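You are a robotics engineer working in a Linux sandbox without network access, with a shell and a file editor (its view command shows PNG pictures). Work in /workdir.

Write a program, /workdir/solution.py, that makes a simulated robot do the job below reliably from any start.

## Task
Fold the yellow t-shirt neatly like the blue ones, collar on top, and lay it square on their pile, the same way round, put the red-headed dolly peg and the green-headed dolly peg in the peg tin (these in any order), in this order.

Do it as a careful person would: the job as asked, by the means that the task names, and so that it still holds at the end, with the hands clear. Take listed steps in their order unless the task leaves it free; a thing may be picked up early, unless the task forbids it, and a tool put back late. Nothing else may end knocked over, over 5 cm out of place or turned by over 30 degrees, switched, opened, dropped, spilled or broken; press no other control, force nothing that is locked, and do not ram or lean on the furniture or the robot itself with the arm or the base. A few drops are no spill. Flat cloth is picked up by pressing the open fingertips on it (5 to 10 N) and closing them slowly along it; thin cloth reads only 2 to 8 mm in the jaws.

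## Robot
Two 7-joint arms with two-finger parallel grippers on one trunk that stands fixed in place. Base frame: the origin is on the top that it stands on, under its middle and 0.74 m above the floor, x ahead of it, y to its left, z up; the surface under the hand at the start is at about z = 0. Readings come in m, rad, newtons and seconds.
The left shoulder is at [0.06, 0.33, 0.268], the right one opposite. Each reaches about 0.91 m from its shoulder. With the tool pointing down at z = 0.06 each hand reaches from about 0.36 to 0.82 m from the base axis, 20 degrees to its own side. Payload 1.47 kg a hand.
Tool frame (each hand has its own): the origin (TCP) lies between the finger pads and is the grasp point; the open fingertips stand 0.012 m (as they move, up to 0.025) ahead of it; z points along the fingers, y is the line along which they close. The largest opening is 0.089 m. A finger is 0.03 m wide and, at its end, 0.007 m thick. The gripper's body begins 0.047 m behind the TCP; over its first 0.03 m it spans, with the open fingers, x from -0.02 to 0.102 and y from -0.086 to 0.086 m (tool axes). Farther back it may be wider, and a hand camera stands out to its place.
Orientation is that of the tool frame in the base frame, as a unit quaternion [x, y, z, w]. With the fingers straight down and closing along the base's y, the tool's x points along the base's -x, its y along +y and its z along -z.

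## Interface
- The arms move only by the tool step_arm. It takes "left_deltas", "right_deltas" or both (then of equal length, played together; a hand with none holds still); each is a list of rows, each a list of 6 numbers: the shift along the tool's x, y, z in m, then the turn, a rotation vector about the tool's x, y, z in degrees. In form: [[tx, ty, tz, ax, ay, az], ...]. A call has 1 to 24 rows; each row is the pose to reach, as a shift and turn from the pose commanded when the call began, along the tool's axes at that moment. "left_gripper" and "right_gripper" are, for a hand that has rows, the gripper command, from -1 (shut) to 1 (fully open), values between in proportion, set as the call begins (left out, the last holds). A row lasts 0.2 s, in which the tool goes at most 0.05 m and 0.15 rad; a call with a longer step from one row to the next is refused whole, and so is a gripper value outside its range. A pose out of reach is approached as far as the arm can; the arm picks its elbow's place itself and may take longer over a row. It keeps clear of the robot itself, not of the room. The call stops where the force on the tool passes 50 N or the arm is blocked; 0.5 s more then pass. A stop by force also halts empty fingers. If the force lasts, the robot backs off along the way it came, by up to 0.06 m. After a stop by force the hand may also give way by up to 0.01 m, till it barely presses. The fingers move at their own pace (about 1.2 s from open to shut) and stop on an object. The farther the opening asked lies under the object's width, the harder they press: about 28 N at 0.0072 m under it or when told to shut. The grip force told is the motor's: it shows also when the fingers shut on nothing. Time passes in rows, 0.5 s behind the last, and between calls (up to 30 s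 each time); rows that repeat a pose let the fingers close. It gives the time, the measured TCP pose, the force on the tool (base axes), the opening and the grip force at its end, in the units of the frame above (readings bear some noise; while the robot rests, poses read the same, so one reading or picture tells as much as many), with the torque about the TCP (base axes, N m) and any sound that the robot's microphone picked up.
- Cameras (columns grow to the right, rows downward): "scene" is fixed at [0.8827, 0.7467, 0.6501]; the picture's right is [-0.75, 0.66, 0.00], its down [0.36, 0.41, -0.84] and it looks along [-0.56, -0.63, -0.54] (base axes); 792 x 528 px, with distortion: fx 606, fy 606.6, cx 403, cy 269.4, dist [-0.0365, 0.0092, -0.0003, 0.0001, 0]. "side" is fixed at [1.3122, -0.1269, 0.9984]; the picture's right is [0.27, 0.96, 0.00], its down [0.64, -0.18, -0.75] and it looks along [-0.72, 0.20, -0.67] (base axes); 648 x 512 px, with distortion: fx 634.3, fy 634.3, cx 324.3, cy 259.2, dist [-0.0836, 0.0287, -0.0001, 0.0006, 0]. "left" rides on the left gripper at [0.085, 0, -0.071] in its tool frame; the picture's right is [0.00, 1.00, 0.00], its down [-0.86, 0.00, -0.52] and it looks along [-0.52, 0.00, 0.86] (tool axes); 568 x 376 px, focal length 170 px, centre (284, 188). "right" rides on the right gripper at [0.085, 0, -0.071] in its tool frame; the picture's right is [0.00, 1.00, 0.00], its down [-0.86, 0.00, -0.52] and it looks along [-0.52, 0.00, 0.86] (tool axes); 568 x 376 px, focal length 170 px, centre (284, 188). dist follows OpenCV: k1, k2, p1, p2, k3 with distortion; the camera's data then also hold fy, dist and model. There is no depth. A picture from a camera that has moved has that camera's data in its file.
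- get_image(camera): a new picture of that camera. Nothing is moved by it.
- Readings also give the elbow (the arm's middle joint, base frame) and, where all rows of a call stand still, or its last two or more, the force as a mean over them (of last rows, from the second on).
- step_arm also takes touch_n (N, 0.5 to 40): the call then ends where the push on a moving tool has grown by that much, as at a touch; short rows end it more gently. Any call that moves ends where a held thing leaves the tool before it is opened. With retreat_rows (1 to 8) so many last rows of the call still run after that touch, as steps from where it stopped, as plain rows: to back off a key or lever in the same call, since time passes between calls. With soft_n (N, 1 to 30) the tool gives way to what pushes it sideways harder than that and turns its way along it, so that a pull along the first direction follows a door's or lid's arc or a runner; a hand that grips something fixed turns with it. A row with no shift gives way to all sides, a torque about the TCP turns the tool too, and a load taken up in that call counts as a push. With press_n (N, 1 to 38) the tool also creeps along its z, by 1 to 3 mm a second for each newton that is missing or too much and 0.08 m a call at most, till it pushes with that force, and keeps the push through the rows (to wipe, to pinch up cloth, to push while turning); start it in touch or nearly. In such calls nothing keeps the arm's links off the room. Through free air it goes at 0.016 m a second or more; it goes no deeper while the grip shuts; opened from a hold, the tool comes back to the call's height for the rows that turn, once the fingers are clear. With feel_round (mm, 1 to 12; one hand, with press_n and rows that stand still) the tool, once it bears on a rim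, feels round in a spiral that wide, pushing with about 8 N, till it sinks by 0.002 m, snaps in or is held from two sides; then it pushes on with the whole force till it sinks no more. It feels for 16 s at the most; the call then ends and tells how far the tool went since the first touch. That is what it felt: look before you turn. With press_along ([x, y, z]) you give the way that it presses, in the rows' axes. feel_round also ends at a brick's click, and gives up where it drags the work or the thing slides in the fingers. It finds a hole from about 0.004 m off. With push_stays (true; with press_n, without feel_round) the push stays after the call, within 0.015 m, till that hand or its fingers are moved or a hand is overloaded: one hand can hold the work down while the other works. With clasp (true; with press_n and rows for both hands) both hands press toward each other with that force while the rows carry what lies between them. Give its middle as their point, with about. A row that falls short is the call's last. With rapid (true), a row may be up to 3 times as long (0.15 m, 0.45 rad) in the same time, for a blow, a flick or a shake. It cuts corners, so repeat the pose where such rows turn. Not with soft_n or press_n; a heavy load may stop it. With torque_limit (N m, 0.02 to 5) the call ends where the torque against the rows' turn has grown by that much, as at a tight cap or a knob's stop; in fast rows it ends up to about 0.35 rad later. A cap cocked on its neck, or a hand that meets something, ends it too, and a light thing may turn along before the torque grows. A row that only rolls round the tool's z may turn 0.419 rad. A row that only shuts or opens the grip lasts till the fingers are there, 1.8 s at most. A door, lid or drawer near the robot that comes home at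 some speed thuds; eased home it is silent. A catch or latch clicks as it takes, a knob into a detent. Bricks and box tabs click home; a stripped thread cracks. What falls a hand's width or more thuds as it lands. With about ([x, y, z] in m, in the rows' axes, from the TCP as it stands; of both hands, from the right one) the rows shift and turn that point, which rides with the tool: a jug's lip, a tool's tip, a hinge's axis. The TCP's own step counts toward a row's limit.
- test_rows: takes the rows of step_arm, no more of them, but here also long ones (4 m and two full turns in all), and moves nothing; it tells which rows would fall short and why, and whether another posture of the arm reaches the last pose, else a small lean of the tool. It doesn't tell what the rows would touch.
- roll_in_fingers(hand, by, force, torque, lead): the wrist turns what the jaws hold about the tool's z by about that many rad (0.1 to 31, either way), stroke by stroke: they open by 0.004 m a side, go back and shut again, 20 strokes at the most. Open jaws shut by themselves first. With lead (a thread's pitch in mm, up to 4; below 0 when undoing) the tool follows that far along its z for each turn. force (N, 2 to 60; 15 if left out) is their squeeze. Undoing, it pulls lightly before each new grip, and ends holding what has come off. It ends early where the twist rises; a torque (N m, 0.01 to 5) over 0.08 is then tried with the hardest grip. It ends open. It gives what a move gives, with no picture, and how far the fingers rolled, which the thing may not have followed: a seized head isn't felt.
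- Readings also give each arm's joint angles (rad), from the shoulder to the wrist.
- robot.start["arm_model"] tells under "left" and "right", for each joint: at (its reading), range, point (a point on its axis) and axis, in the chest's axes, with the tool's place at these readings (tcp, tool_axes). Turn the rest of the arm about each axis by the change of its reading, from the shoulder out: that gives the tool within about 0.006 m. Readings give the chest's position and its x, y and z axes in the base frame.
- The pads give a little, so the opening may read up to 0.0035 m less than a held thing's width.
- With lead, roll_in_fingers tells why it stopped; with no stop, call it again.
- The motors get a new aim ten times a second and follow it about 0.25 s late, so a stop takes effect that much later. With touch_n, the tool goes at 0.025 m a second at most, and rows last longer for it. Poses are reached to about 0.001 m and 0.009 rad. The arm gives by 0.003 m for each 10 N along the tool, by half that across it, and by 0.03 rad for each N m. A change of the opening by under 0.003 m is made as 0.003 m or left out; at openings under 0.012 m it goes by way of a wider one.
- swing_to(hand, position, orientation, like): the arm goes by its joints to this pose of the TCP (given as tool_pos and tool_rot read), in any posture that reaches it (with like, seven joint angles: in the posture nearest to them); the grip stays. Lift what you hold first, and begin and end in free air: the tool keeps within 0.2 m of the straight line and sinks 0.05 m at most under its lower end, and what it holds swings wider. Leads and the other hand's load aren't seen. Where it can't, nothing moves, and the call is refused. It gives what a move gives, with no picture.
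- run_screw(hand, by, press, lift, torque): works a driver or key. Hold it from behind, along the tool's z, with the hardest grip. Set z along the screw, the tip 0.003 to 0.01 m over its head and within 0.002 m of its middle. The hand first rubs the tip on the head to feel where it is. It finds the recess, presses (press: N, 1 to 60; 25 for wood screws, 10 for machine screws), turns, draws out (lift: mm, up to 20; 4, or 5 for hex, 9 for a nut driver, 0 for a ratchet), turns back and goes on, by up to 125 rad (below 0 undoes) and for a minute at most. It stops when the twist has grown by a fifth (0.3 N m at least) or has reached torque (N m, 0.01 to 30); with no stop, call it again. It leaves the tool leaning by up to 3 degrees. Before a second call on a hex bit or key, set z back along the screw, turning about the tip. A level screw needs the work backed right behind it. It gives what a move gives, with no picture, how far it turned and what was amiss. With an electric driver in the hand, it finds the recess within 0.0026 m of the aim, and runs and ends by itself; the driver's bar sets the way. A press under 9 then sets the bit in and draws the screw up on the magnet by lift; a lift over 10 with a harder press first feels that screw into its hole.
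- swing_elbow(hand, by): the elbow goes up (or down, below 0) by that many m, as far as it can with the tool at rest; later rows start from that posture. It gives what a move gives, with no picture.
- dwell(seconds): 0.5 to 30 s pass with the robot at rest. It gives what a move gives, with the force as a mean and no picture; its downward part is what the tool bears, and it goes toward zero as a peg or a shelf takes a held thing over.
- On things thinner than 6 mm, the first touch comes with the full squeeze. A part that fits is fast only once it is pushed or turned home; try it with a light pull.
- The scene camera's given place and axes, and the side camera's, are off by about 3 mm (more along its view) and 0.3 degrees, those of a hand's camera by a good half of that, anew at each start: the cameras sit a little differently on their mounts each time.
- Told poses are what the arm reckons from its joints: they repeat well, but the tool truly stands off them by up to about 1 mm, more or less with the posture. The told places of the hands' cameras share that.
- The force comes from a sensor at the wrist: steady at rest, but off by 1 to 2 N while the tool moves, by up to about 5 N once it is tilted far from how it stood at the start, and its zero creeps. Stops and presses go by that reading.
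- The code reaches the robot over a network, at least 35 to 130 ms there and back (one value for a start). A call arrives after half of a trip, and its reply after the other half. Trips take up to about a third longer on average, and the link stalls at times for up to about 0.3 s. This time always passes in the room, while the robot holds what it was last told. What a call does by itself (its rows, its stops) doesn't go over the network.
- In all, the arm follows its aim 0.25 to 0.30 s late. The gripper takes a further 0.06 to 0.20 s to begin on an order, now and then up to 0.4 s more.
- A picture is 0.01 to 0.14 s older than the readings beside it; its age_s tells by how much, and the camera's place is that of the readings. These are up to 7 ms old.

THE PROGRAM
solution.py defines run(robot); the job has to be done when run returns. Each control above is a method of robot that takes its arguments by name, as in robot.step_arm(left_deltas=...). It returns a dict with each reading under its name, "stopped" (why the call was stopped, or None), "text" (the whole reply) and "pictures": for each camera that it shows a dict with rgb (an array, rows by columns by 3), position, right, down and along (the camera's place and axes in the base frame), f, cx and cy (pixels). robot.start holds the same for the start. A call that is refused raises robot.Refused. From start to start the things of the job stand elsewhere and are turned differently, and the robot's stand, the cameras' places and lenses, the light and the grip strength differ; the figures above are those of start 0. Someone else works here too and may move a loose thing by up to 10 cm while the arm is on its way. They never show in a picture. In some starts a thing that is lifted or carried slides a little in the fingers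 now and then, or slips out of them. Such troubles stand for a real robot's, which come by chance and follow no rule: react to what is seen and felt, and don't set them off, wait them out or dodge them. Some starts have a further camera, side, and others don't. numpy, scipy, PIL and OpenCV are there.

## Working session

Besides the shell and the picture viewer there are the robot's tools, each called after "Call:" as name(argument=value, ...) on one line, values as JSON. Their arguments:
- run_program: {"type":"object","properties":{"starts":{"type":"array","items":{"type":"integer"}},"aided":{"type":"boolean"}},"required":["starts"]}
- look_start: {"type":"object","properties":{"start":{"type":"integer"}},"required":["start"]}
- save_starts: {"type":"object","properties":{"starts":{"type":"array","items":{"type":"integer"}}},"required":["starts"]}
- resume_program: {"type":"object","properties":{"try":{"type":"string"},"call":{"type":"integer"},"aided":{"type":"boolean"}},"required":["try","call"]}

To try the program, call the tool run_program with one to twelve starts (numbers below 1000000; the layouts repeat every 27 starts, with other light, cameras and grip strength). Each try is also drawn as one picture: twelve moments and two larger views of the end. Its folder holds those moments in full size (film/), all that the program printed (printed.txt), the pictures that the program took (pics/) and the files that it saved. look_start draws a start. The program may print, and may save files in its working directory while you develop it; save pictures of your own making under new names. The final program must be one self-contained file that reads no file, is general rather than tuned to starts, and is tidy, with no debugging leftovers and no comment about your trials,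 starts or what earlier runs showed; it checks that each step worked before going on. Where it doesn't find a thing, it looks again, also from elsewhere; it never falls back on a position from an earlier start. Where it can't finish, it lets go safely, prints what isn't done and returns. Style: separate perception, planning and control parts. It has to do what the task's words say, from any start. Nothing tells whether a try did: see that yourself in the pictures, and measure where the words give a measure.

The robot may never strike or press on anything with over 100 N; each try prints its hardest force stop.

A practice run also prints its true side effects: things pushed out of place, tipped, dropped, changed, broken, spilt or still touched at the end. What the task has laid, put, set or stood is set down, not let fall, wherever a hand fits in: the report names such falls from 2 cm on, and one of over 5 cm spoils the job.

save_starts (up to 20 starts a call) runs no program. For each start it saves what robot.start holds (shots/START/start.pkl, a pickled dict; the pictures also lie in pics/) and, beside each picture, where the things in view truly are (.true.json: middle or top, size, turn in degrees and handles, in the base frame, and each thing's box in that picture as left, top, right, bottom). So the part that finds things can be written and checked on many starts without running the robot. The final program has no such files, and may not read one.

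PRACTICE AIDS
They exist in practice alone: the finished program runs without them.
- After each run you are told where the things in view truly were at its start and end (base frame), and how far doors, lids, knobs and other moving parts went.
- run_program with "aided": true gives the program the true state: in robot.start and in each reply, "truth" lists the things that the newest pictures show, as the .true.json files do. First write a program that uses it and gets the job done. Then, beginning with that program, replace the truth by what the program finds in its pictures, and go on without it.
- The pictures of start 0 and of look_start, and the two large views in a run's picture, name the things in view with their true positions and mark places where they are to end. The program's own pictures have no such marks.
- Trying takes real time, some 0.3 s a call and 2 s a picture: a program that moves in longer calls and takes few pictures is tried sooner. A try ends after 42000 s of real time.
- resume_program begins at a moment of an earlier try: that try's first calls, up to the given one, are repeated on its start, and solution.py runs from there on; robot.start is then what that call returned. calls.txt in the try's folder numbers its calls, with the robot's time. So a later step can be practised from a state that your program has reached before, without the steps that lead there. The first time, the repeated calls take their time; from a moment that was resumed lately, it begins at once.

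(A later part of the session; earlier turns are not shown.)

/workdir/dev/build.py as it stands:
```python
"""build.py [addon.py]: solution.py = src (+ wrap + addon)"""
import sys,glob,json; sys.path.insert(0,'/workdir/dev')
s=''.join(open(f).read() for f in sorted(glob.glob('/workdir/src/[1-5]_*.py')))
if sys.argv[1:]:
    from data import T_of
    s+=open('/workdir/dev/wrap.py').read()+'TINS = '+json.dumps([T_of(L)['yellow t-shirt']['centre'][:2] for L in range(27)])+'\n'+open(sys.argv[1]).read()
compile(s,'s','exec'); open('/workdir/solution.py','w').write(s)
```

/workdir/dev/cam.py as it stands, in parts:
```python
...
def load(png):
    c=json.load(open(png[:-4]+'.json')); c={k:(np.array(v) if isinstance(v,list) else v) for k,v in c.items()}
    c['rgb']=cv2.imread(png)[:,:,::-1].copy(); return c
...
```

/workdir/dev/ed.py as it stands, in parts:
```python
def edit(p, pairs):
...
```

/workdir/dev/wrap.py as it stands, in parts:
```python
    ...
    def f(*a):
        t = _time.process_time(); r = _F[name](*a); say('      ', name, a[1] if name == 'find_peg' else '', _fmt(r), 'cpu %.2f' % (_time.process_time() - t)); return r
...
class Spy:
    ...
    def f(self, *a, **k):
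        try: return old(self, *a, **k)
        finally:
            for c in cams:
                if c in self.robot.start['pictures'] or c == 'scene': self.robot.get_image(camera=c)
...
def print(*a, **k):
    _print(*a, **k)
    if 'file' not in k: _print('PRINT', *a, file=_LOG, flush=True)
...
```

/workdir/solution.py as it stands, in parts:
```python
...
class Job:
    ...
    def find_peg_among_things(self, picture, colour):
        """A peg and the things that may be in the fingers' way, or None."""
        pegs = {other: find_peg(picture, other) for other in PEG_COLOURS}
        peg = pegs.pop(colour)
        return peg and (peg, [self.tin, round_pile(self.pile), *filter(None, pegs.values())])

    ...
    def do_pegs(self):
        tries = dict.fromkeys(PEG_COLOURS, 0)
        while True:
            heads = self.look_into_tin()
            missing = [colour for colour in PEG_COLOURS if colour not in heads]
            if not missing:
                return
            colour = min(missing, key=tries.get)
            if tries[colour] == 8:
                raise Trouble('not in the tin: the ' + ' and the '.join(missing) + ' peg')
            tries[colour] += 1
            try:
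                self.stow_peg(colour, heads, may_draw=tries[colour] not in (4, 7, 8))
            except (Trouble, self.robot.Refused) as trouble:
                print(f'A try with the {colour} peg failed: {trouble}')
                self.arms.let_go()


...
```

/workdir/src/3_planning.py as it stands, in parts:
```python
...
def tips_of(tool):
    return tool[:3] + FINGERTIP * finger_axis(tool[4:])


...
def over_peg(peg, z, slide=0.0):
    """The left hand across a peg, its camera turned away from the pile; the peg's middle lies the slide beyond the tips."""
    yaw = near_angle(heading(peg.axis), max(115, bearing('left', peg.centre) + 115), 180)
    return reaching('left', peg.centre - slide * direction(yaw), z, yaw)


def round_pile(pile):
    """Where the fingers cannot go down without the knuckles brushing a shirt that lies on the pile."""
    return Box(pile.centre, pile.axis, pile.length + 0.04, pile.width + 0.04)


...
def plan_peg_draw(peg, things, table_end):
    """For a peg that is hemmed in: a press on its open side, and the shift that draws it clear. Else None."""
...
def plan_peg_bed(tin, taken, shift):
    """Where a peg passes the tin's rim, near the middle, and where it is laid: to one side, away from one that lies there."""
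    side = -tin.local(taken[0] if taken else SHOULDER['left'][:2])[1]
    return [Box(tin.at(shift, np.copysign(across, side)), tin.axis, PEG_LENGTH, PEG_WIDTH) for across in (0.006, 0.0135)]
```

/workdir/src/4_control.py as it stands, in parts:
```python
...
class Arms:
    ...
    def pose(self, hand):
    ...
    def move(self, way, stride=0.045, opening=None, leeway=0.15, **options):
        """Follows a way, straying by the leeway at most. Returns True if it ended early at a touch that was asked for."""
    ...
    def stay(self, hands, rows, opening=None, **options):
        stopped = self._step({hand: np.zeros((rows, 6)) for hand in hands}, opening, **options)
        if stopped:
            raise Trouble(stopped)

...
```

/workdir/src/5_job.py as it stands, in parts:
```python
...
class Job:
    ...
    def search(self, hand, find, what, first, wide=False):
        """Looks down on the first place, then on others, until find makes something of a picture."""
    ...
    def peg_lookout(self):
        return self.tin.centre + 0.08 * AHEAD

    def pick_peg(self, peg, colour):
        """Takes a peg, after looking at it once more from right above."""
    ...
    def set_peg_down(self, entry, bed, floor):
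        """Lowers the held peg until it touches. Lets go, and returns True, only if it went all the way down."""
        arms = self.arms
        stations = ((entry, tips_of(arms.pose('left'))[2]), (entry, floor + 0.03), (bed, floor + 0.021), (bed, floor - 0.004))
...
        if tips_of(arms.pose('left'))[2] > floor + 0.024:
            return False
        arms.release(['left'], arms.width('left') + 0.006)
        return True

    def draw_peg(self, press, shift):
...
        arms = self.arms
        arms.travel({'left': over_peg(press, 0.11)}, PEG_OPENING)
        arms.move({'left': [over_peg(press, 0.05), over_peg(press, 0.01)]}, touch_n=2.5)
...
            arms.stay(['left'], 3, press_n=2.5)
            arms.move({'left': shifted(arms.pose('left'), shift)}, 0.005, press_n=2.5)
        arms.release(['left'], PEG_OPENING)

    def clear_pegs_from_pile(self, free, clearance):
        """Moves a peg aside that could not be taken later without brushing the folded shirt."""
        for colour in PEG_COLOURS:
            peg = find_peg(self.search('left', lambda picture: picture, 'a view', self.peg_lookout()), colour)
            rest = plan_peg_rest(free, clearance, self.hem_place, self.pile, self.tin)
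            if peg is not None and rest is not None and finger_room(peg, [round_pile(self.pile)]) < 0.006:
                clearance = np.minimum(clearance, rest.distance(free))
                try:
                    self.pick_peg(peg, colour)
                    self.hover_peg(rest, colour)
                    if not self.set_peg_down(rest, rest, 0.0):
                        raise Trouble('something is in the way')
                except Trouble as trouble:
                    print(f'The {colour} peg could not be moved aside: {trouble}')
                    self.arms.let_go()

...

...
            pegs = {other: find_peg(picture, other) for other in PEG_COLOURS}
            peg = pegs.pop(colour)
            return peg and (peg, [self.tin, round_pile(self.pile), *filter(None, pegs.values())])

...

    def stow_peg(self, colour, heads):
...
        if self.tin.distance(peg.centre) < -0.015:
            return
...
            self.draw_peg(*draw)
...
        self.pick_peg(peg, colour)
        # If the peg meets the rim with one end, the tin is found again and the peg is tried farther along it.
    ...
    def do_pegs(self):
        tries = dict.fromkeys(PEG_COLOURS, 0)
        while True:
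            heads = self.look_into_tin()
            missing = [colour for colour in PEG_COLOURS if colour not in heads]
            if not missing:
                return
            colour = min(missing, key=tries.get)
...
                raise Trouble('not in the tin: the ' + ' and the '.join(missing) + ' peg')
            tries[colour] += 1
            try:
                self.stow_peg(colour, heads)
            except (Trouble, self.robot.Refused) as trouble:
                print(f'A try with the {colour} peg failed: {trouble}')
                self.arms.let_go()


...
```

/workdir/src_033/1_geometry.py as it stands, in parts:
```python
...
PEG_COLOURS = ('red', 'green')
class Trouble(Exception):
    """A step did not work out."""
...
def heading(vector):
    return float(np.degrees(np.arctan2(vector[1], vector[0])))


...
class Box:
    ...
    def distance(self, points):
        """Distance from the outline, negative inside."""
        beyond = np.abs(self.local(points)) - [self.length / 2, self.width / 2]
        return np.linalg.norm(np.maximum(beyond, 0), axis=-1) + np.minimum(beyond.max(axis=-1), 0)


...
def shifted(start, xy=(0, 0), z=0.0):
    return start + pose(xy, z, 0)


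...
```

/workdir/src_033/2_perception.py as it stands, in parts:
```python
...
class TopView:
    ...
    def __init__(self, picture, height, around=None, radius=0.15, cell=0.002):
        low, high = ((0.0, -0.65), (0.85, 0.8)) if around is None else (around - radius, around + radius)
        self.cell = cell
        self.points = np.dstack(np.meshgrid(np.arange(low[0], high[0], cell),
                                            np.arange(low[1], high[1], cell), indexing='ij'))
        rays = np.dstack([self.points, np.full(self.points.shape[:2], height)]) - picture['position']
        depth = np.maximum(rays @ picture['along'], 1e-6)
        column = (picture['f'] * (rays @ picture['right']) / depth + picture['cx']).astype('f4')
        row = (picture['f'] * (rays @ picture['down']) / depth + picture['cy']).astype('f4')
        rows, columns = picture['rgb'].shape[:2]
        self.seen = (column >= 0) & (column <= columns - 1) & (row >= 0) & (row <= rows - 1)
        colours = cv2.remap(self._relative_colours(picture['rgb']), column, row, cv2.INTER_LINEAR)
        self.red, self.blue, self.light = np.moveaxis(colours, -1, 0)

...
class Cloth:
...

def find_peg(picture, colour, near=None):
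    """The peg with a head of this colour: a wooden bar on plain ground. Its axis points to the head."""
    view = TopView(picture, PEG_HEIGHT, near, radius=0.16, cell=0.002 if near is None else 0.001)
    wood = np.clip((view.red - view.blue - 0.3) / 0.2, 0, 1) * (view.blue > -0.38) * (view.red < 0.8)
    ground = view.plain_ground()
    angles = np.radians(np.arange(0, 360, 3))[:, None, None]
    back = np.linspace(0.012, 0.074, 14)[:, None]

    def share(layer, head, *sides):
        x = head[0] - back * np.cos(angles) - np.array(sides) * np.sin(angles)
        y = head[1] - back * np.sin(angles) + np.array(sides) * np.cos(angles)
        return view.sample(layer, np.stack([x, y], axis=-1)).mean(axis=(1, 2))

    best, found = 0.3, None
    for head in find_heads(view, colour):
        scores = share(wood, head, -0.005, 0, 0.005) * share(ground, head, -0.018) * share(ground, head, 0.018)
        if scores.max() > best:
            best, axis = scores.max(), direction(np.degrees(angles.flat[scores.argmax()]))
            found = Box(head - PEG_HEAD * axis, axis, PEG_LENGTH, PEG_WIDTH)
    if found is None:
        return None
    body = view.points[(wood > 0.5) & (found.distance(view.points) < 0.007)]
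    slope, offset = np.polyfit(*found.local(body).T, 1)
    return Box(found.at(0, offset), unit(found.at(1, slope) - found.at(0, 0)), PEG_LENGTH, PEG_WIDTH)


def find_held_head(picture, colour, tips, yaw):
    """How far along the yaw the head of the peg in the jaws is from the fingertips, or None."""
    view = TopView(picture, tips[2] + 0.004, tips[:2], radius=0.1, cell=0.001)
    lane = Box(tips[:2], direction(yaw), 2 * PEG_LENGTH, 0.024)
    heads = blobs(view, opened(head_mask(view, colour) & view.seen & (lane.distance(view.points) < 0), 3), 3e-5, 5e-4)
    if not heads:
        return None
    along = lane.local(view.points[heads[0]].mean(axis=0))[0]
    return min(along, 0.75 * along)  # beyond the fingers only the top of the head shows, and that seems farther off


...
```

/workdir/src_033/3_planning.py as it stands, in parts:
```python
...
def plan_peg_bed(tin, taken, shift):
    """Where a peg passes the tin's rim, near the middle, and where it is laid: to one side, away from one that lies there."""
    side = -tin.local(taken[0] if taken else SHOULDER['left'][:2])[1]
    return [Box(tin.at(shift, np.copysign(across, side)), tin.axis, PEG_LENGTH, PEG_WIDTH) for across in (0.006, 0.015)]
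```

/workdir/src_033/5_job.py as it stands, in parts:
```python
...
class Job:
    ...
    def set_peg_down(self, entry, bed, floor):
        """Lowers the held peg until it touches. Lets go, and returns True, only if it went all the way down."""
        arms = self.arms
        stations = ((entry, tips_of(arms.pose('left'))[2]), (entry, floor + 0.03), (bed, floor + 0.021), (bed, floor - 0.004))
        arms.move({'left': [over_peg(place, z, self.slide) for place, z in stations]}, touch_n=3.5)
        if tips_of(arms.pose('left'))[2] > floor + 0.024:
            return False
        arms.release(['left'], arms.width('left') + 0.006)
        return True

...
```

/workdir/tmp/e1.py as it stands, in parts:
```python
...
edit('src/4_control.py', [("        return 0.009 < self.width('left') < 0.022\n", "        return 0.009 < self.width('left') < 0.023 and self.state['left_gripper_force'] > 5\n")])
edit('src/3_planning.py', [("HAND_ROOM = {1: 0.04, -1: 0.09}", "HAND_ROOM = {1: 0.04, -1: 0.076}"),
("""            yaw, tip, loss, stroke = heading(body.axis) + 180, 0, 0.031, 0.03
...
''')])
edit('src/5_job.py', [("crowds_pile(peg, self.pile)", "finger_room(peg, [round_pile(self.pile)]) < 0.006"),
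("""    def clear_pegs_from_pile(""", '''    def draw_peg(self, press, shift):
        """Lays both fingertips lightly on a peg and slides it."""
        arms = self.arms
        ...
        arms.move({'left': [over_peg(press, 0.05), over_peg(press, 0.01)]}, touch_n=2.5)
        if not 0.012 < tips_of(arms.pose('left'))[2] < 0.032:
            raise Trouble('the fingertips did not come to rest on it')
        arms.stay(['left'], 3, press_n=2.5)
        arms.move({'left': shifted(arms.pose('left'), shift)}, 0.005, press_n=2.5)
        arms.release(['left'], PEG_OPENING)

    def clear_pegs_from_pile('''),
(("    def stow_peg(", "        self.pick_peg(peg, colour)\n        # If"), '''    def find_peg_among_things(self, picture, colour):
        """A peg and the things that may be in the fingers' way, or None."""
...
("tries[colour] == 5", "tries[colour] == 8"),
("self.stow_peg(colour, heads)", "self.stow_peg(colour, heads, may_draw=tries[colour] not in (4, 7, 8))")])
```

```bash
cd /workdir && cat dev/ed.py && cat > tmp/e35.py <<'EOF'
import sys; sys.path.insert(0,'dev')
from ed import edit
edit('src/5_job.py', [
("""        arms.move({'left': [over_peg(place, z, self.slide) for place, z in stations]}, touch_n=3.5)
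""","""        arms.move({'left': [over_peg(place, z, self.slide) for place, z in stations]}, [0.045, 0.045, 0.003, 0.002], touch_n=3.5)
"""),
("""        if not 0.012 < tips_of(arms.pose('left'))[2] < 0.032:
            raise Trouble('the fingertips did not come to rest on it')
        arms.stay(['left'], 3, press_n=2.5)
        arms.move({'left': shifted(arms.pose('left'), shift)}, 0.005, press_n=2.5)
""","""        if 0.012 < tips_of(arms.pose('left'))[2] < 0.032:
            arms.stay(['left'], 3, press_n=2.5)
            arms.move({'left': shifted(arms.pose('left'), shift)}, 0.005, press_n=2.5)
"""),
('''        """Lays both fingertips lightly on a peg and slides it."""''','''        """Lays both fingertips lightly on a peg and, if they do come to rest at its height, slides it."""'''),
(("    def find_peg_among_things(", "        self.pick_peg(peg, colour)\n        # If the peg"),
'''    def look_for_peg(self, colour):
        """A peg, and the things that may be in the fingers' way."""
        def peg_and_things(picture):
            pegs = {other: find_peg(picture, other) for other in PEG_COLOURS}
            peg = pegs.pop(colour)
            return peg and (peg, [self.tin, round_pile(self.pile), *filter(None, pegs.values())])

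        return self.search('left', peg_and_things, f'the {colour} peg', self.peg_lookout())

    def stow_peg(self, colour, heads):
        peg, things = self.look_for_peg(colour)
        if self.tin.distance(peg.centre) < -0.015:
            return
        draw = plan_peg_draw(peg, things, self.table_end)
        if draw is not None:
            self.draw_peg(*draw)
            peg, _ = self.look_for_peg(colour)
'''),
("if tries[colour] == 8:", "if tries[colour] == 6:"),
("self.stow_peg(colour, heads, may_draw=tries[colour] not in (4, 7, 8))", "self.stow_peg(colour, heads)"),
])
edit('src/3_planning.py', [("for across in (0.006, 0.015)]", "for across in (0.006, 0.0135)]")])
EOF
python3 tmp/e35.py && sed -n '/def set_peg_down/,/def do_pegs/p' src/5_job.py; cat dev/tinset.py | head -40; cat tmp/t4.py
```

```text
def edit(p, pairs):
    p='/workdir/'+p; s=open(p).read()
    for a,b in pairs:
        if isinstance(a,tuple):
            i=s.index(a[0]); j=s.index(a[1],i); s=s[:i]+b+s[j:]
        else:
            assert s.count(a)==1,(a,s.count(a)); s=s.replace(a,b)
    open(p,'w').write(s)
    def set_peg_down(self, entry, bed, floor):
        """Lowers the held peg until it touches. Lets go, and returns True, only if it went all the way down."""
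        arms = self.arms
        stations = ((entry, tips_of(arms.pose('left'))[2]), (entry, floor + 0.03), (bed, floor + 0.021), (bed, floor - 0.004))
        arms.move({'left': [over_peg(place, z, self.slide) for place, z in stations]}, [0.045, 0.045, 0.003, 0.002], touch_n=3.5)
        if tips_of(arms.pose('left'))[2] > floor + 0.024:
            return False
        arms.release(['left'], arms.width('left') + 0.006)
        return True

    def draw_peg(self, press, shift):
        """Lays both fingertips lightly on a peg and, if they do come to rest at its height, slides it."""
        arms = self.arms
        arms.travel({'left': over_peg(press, 0.11)}, PEG_OPENING)
        arms.move({'left': [over_peg(press, 0.05), over_peg(press, 0.01)]}, touch_n=2.5)
        if 0.012 < tips_of(arms.pose('left'))[2] < 0.032:
            arms.stay(['left'], 3, press_n=2.5)
            arms.move({'left': shifted(arms.pose('left'), shift)}, 0.005, press_n=2.5)
        arms.release(['left'], PEG_OPENING)

    def clear_pegs_from_pile(self, free, clearance):
        """Moves a peg aside that could not be taken later without brushing the folded shirt."""
        for colour in PEG_COLOURS:
            peg = find_peg(self.search('left', lambda picture: picture, 'a view', self.peg_lookout()), colour)
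            rest = plan_peg_rest(free, clearance, self.hem_place, self.pile, self.tin)
            if peg is not None and rest is not None and finger_room(peg, [round_pile(self.pile)]) < 0.006:
                clearance = np.minimum(clearance, rest.distance(free))
                try:
                    self.pick_peg(peg, colour)
                    self.hover_peg(rest, colour)
                    if not self.set_peg_down(rest, rest, 0.0):
                        raise Trouble('something is in the way')
                except Trouble as trouble:
                    print(f'The {colour} peg could not be moved aside: {trouble}')
                    self.arms.let_go()

    def look_into_tin(self):
        """Where the heads of the pegs in the tin lie, by colour."""
        def tin_and_heads(picture):
            tin = find_tin(picture)
            if tin is None or np.linalg.norm(tin.centre - self.tin.centre) > 0.15:
                return None
            return tin, heads_in_tin(picture, tin)

        self.tin, heads = self.search('left', tin_and_heads, 'the tin', self.peg_lookout())
        return heads

    def tin_has_stayed(self, picture):
        """A check from just above the tin, where the hand hides too much of it to find it afresh."""
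        tin = find_tin(picture, self.tin)
        return tin is not None and np.linalg.norm(tin.centre - self.tin.centre) < 0.013

    def look_for_peg(self, colour):
        """A peg, and the things that may be in the fingers' way."""
        def peg_and_things(picture):
            pegs = {other: find_peg(picture, other) for other in PEG_COLOURS}
            peg = pegs.pop(colour)
            return peg and (peg, [self.tin, round_pile(self.pile), *filter(None, pegs.values())])

        return self.search('left', peg_and_things, f'the {colour} peg', self.peg_lookout())

    def stow_peg(self, colour, heads):
        peg, things = self.look_for_peg(colour)
        if self.tin.distance(peg.centre) < -0.015:
            return
        draw = plan_peg_draw(peg, things, self.table_end)
        if draw is not None:
            self.draw_peg(*draw)
            peg, _ = self.look_for_peg(colour)
        self.pick_peg(peg, colour)
        # If the peg meets the rim with one end, the tin is found again and the peg is tried farther along it.
        for index, shift in enumerate((0, 0, 0.012, -0.012)):
            entry, bed = plan_peg_bed(self.tin, [head for other, head in heads.items() if other != colour], shift)
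            picture = self.hover_peg(entry, colour)
            if (index > 0 or self.tin_has_stayed(picture)) and self.set_peg_down(entry, bed, TIN_FLOOR):
                return
            self.carry_peg(entry)
            heads = self.look_into_tin()
        self.carry_peg(peg)
        raise Trouble('it does not go down into the tin')

    def do_pegs(self):
"""photos(run) -> list of (png, truth dict so far, names of finders called, where)"""
import sys,re,glob,ast; sys.path.insert(0,'/workdir/dev')
def photos(run):
    files=[f for f in sorted(glob.glob(run+'/pics/*.png')) if '/000_' not in f]
    out=[]; T={}; where=''
    for l in open(run+'/log.txt'):
        if l.startswith('['): where=l.split('] ')[1].split()[0]
        m=re.match(r'\s+truth (.*?) (\{.*)',l)
        if m: T[m[1]]=ast.literal_eval(m[2])
        elif ' photo ' in l: out.append([files[len(out)] if len(out)<len(files) else None,dict(T),[],where])
        elif re.match(r'\s+(find_|heads_)',l): out[-1][2].append(l.split()[0])
    return out
import sys,re; sys.path.insert(0,'/workdir/dev')
from lib import *
from tinset import photos
from multiprocessing import Pool
src=open('/workdir/src/2_perception.py').read()
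exec(src[src.index('def find_tin('):src.index('def head_mask(')].replace("return Box(centre, direction(angle), TIN_LENGTH, TIN_WIDTH) if score > 0.15 else None","return Box(centre, direction(angle), TIN_LENGTH, TIN_WIDTH), score").replace('find_tin','ft'))
def one(p):
    f,T,names,where=p; t=T['peg tin']; pic=load(f); held='find_held_head' in names; t0=time.process_time()
    b,s=ft(pic,Box(np.array(t['centre'][:2]),direction(t['yaw']),0,0) if held else None)
    return f[14:26]+f[-13:-9],held,s,1000*(b.centre-t['centre'][:2]),near_angle(heading(b.axis)-t['yaw'],0,180),time.process_time()-t0
if __name__=='__main__':
    P=[p for r in sorted(glob.glob('/workdir/runs/'+sys.argv[1])) for p in photos(r) if ('find_tin' in p[2] or 'swing' in p[3]) and 'left' in p[0]]
    R=Pool().map(one,P)
    for held in (False,True):
        Q=[r for r in R if r[1]==held]; print('held',held,len(Q),'score pct',np.percentile([r[2] for r in Q],[0,5,25,50,100]).round(2),'cpu',max(r[5] for r in Q))
        for r in Q:
            if np.abs(r[3]).max()>5 or abs(r[4])>3 or r[2]<.25: print('  ',r[0],'%.2f'%r[2],r[3].round(),r[4])
```

```bash
cd /workdir && cat dev/lib.py | head -40; cat > tmp/t7.py <<'EOF'
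import sys,re; sys.path.insert(0,'/workdir/dev')
from lib import *
from multiprocessing import Pool
src=open('/workdir/src/2_perception.py').read()
s=src[src.index('def find_peg('):src.index('def find_held_head(')]
exec(s.replace('find_peg','old'))
exec(s.replace('find_peg','new').replace("share(ground, head, -0.018) * share(ground, head, 0.018)","(0.4 + 0.6 * share(ground, head, -0.018)) * (0.4 + 0.6 * share(ground, head, 0.018))"))
def one(f):
    pic=load(f); out=[]
    for c in PEG_COLOURS:
        try: a,b=old(pic,c),new(pic,c)
        except Exception as e: out.append((f,c,'exc',repr(e))); continue
        if (a is None)!=(b is None) or (a and (np.linalg.norm(a.centre-b.centre)>.002)):
            out.append((f[14:],c,a and a.centre.round(3),b and b.centre.round(3),b and round(heading(b.axis)),np.round(pic['position'],2)))
    return out
if __name__=='__main__':
    F=[f for f in sorted(glob.glob('/workdir/runs/03[1-4]*/pics/*_left.png')) if load(f)['position'][2]>.25]
    print(len(F))
    for r in Pool().map(one,F):
        for x in r: print(x)
EOF
python3 tmp/t7.py
```

```text
import sys,time,glob; sys.path.insert(0,'/workdir/dev')
from data import *
VARIANT={'depth':0.022,'turn':-90,'opening':0.03}
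exec(''.join(open(f).read() for f in sorted(glob.glob('/workdir/src/[1-5]_*.py'))))
509
('031_start124/pics/028_left.png', 'red', None, array([0.206, 0.333]), -167, array([0.4 , 0.32, 0.37]))
('032_start114/pics/028_left.png', 'red', None, array([0.565, 0.756]), -130, array([0.39, 0.25, 0.37]))
('032_start114/pics/029_left.png', 'red', None, array([0.547, 0.696]), 96, array([0.39, 0.25, 0.37]))
('032_start114/pics/046_left.png', 'red', None, array([0.571, 0.756]), -132, array([0.39, 0.25, 0.37]))
('033_start136/pics/157_left.png', 'red', array([0.444, 0.122]), array([0.48 , 0.175]), -94, array([0.58, 0.15, 0.44]))
('033_start136/pics/159_left.png', 'red', None, array([0.482, 0.173]), -99, array([0.38, 0.1 , 0.45]))
('034_start113/pics/057_left.png', 'red', None, array([0.546, 0.704]), 93, array([0.39, 0.26, 0.37]))
('034_start113/pics/058_left.png', 'red', None, array([0.567, 0.767]), -133, array([0.39, 0.26, 0.37]))
('034_start113/pics/085_left.png', 'green', array([0.327, 0.31 ]), array([0.287, 0.266]), 81, array([0.4 , 0.26, 0.37]))
('034_start114/pics/030_left.png', 'red', None, array([0.568, 0.758]), -134, array([0.39, 0.25, 0.37]))
('034_start114/pics/057_left.png', 'red', None, array([0.546, 0.695]), 93, array([0.39, 0.25, 0.37]))
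('034_start114/pics/067_left.png', 'red', None, array([0.445, 0.748]), 178, array([0.39, 0.25, 0.37]))
('034_start114/pics/068_left.png', 'red', None, array([0.571, 0.706]), -135, array([0.39, 0.25, 0.37]))
('034_start114/pics/077_left.png', 'red', None, array([0.404, 0.722]), 87, array([0.39, 0.25, 0.37]))
('034_start114/pics/078_left.png', 'red', None, array([0.547, 0.693]), 92, array([0.39, 0.25, 0.37]))
('034_start114/pics/087_left.png', 'red', None, array([0.53 , 0.748]), 4, array([0.39, 0.25, 0.37]))
('034_start114/pics/088_left.png', 'red', None, array([0.547, 0.694]), 93, array([0.39, 0.25, 0.37]))
('034_start114/pics/104_left.png', 'green', None, array([0.28, 0.26]), 80, array([0.39, 0.25, 0.37]))
('034_start115/pics/039_left.png', 'green', None, array([0.645, 0.121]), 91, array([0.54, 0.2 , 0.37]))
('034_start115/pics/040_left.png', 'red', None, array([0.623, 0.111]), 89, array([0.54, 0.2 , 0.37]))
('034_start115/pics/040_left.png', 'green', None, array([0.641, 0.122]), 80, array([0.54, 0.2 , 0.37]))
('034_start115/pics/042_left.png', 'red', None, array([0.623, 0.11 ]), 88, array([0.48, 0.3 , 0.45]))
('034_start115/pics/042_left.png', 'green', None, array([0.647, 0.12 ]), 92, array([0.48, 0.3 , 0.45]))
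('034_start115/pics/047_left.png', 'green', None, array([0.646, 0.121]), 95, array([0.58, 0.15, 0.45]))
('034_start115/pics/056_left.png', 'red', None, array([0.626, 0.112]), 92, array([0.54, 0.2 , 0.37]))
('034_start115/pics/056_left.png', 'green', None, array([0.645, 0.121]), 91, array([0.54, 0.2 , 0.37]))
('034_start115/pics/057_left.png', 'red', None, array([0.626, 0.112]), 93, array([0.54, 0.2 , 0.37]))
('034_start115/pics/057_left.png', 'green', None, array([0.645, 0.121]), 90, array([0.54, 0.2 , 0.37]))
('034_start115/pics/059_left.png', 'red', None, array([0.623, 0.111]), 89, array([0.48, 0.3 , 0.45]))
('034_start115/pics/059_left.png', 'green', None, array([0.647, 0.12 ]), 92, array([0.48, 0.3 , 0.45]))
('034_start115/pics/064_left.png', 'green', None, array([0.64, 0.12]), 79, array([0.58, 0.15, 0.45]))
('034_start115/pics/066_left.png', 'red', None, array([0.62 , 0.111]), 86, array([0.38, 0.1 , 0.45]))
('034_start115/pics/070_left.png', 'red', None, array([0.623, 0.111]), 88, array([0.54, 0.2 , 0.37]))
('034_start115/pics/070_left.png', 'green', None, array([0.642, 0.121]), 80, array([0.54, 0.2 , 0.37]))
('034_start115/pics/071_left.png', 'green', None, array([0.641, 0.122]), 80, array([0.54, 0.2 , 0.37]))
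('034_start115/pics/128_left.png', 'red', array([0.465, 0.263]), array([0.46 , 0.189]), 87, array([0.54, 0.2 , 0.37]))
```

```bash
cd /workdir && python3 - <<'EOF'
s=open('tmp/t7.py').read()
s=s.replace('"(0.4 + 0.6 * share(ground, head, -0.018)) * (0.4 + 0.6 * share(ground, head, 0.018))"','"np.max([w * share(ground, head, -a) * share(ground, head, b) for a, b, w in ((.018,.018,1),(.018,.04,.5),(.04,.018,.5))], axis=0)"')
open('tmp/t7.py','w').write(s)
EOF
python3 tmp/t7.py; python3 - <<'EOF'
from PIL import Image
a=Image.open('/workdir/runs/034_start114/pics/057_left.png'); b=Image.open('/workdir/runs/034_start115/pics/056_left.png')
m=Image.new('RGB',(a.width*2,a.height)); m.paste(a,(0,0)); m.paste(b,(a.width,0)); m.resize((m.width*3//2,m.height*3//2)).save('/workdir/tmp/a.png')
EOF
```

```text
509
('031_start124/pics/028_left.png', 'red', None, array([0.207, 0.318]), 170, array([0.4 , 0.32, 0.37]))
('033_start136/pics/159_left.png', 'red', None, array([0.482, 0.173]), -99, array([0.38, 0.1 , 0.45]))
('034_start115/pics/039_left.png', 'green', None, array([0.645, 0.121]), 90, array([0.54, 0.2 , 0.37]))
('034_start115/pics/040_left.png', 'red', None, array([0.624, 0.111]), 89, array([0.54, 0.2 , 0.37]))
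('034_start115/pics/040_left.png', 'green', None, array([0.645, 0.121]), 91, array([0.54, 0.2 , 0.37]))
('034_start115/pics/042_left.png', 'red', None, array([0.624, 0.111]), 88, array([0.48, 0.3 , 0.45]))
('034_start115/pics/042_left.png', 'green', None, array([0.645, 0.121]), 91, array([0.48, 0.3 , 0.45]))
('034_start115/pics/047_left.png', 'red', array([0.626, 0.111]), array([0.624, 0.111]), 90, array([0.58, 0.15, 0.45]))
('034_start115/pics/047_left.png', 'green', None, array([0.643, 0.121]), 88, array([0.58, 0.15, 0.45]))
('034_start115/pics/056_left.png', 'red', None, array([0.624, 0.112]), 89, array([0.54, 0.2 , 0.37]))
('034_start115/pics/056_left.png', 'green', None, array([0.645, 0.121]), 91, array([0.54, 0.2 , 0.37]))
('034_start115/pics/057_left.png', 'red', None, array([0.624, 0.111]), 90, array([0.54, 0.2 , 0.37]))
('034_start115/pics/057_left.png', 'green', None, array([0.645, 0.121]), 90, array([0.54, 0.2 , 0.37]))
('034_start115/pics/059_left.png', 'red', None, array([0.624, 0.112]), 90, array([0.48, 0.3 , 0.45]))
('034_start115/pics/059_left.png', 'green', None, array([0.646, 0.121]), 91, array([0.48, 0.3 , 0.45]))
('034_start115/pics/064_left.png', 'green', None, array([0.645, 0.12 ]), 94, array([0.58, 0.15, 0.45]))
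('034_start115/pics/070_left.png', 'red', None, array([0.624, 0.111]), 89, array([0.54, 0.2 , 0.37]))
('034_start115/pics/070_left.png', 'green', None, array([0.645, 0.121]), 91, array([0.54, 0.2 , 0.37]))
('034_start115/pics/071_left.png', 'green', None, array([0.645, 0.121]), 91, array([0.54, 0.2 , 0.37]))
('034_start115/pics/081_left.png', 'red', array([0.622, 0.111]), array([0.624, 0.112]), 91, array([0.54, 0.2 , 0.37]))
('034_start115/pics/128_left.png', 'red', array([0.465, 0.263]), array([0.462, 0.189]), 90, array([0.54, 0.2 , 0.37]))
```

View /workdir/tmp/a.png

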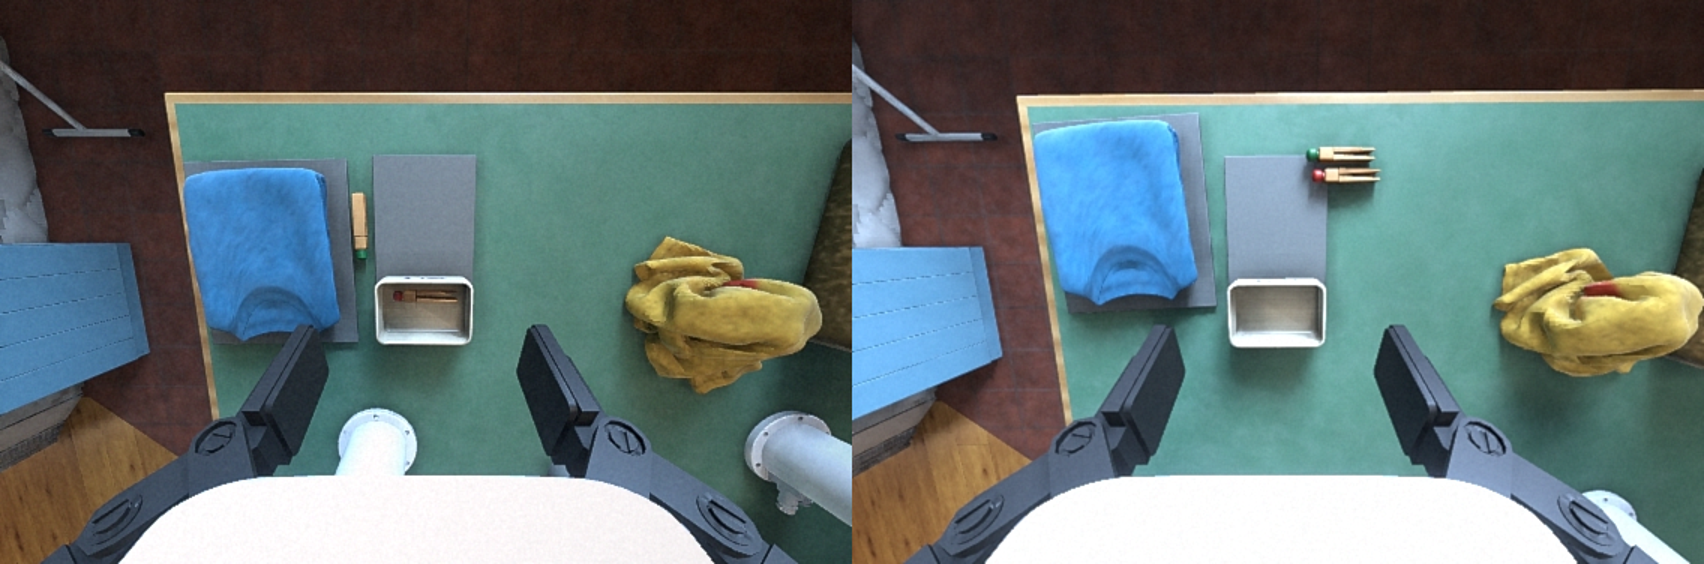

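```bash
cd /workdir && cat > tmp/e35b.py <<'EOF'
import sys; sys.path.insert(0,'dev')
from ed import edit
edit('src/2_perception.py', [
("""        scores = share(wood, head, -0.005, 0, 0.005) * share(ground, head, -0.018) * share(ground, head, 0.018)
""","""        # A side with the other peg close along it counts half.
        left, right = (np.maximum(share(ground, head, side * 0.018), share(ground, head, side * 0.04) / 2) for side in (1, -1))
        scores = share(wood, head, -0.005, 0, 0.005) * left * right
"""),
])
EOF
cp src/2_perception.py tmp/perc_old.py; python3 tmp/e35b.py
python3 - <<'EOF'
s=open('/workdir/tmp/t7.py').read()
a=s.index("src=open"); b=s.index("def one")
s=s[:a]+"src=open('/workdir/tmp/perc_old.py').read()\nexec(src[src.index('def find_peg('):src.index('def find_held_head(')].replace('find_peg','old'))\nnew=find_peg\n"+s[b:]
open('/workdir/tmp/t7.py','w').write(s)
EOF
python3 tmp/t7.py | grep -v start115; python3 dev/build.py && python3 -m pyflakes solution.py; wc -l solution.py; grep -n "Spy\|say(" solution.py | head; cp solution.py sol_035.py
```

```text
509
('031_start124/pics/028_left.png', 'red', None, array([0.207, 0.318]), 170, array([0.4 , 0.32, 0.37]))
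('033_start136/pics/159_left.png', 'red', None, array([0.482, 0.173]), -99, array([0.38, 0.1 , 0.45]))
1428 solution.py
python3.13: No module named pyflakes
```

```bash
cd /workdir && cat dev/build.py; python3 -c "import solution; print('ok', solution.run)"; wc -l solution.py; cmp solution.py sol_035.py
```

```text
"""build.py [addon.py]: solution.py = src (+ wrap + addon)"""
import sys,glob,json; sys.path.insert(0,'/workdir/dev')
s=''.join(open(f).read() for f in sorted(glob.glob('/workdir/src/[1-5]_*.py')))
if sys.argv[1:]:
    from data import T_of
    s+=open('/workdir/dev/wrap.py').read()+'TINS = '+json.dumps([T_of(L)['yellow t-shirt']['centre'][:2] for L in range(27)])+'\n'+open(sys.argv[1]).read()
compile(s,'s','exec'); open('/workdir/solution.py','w').write(s)
ok <function run at 0x7fbaa195df80>
1428 solution.py
```

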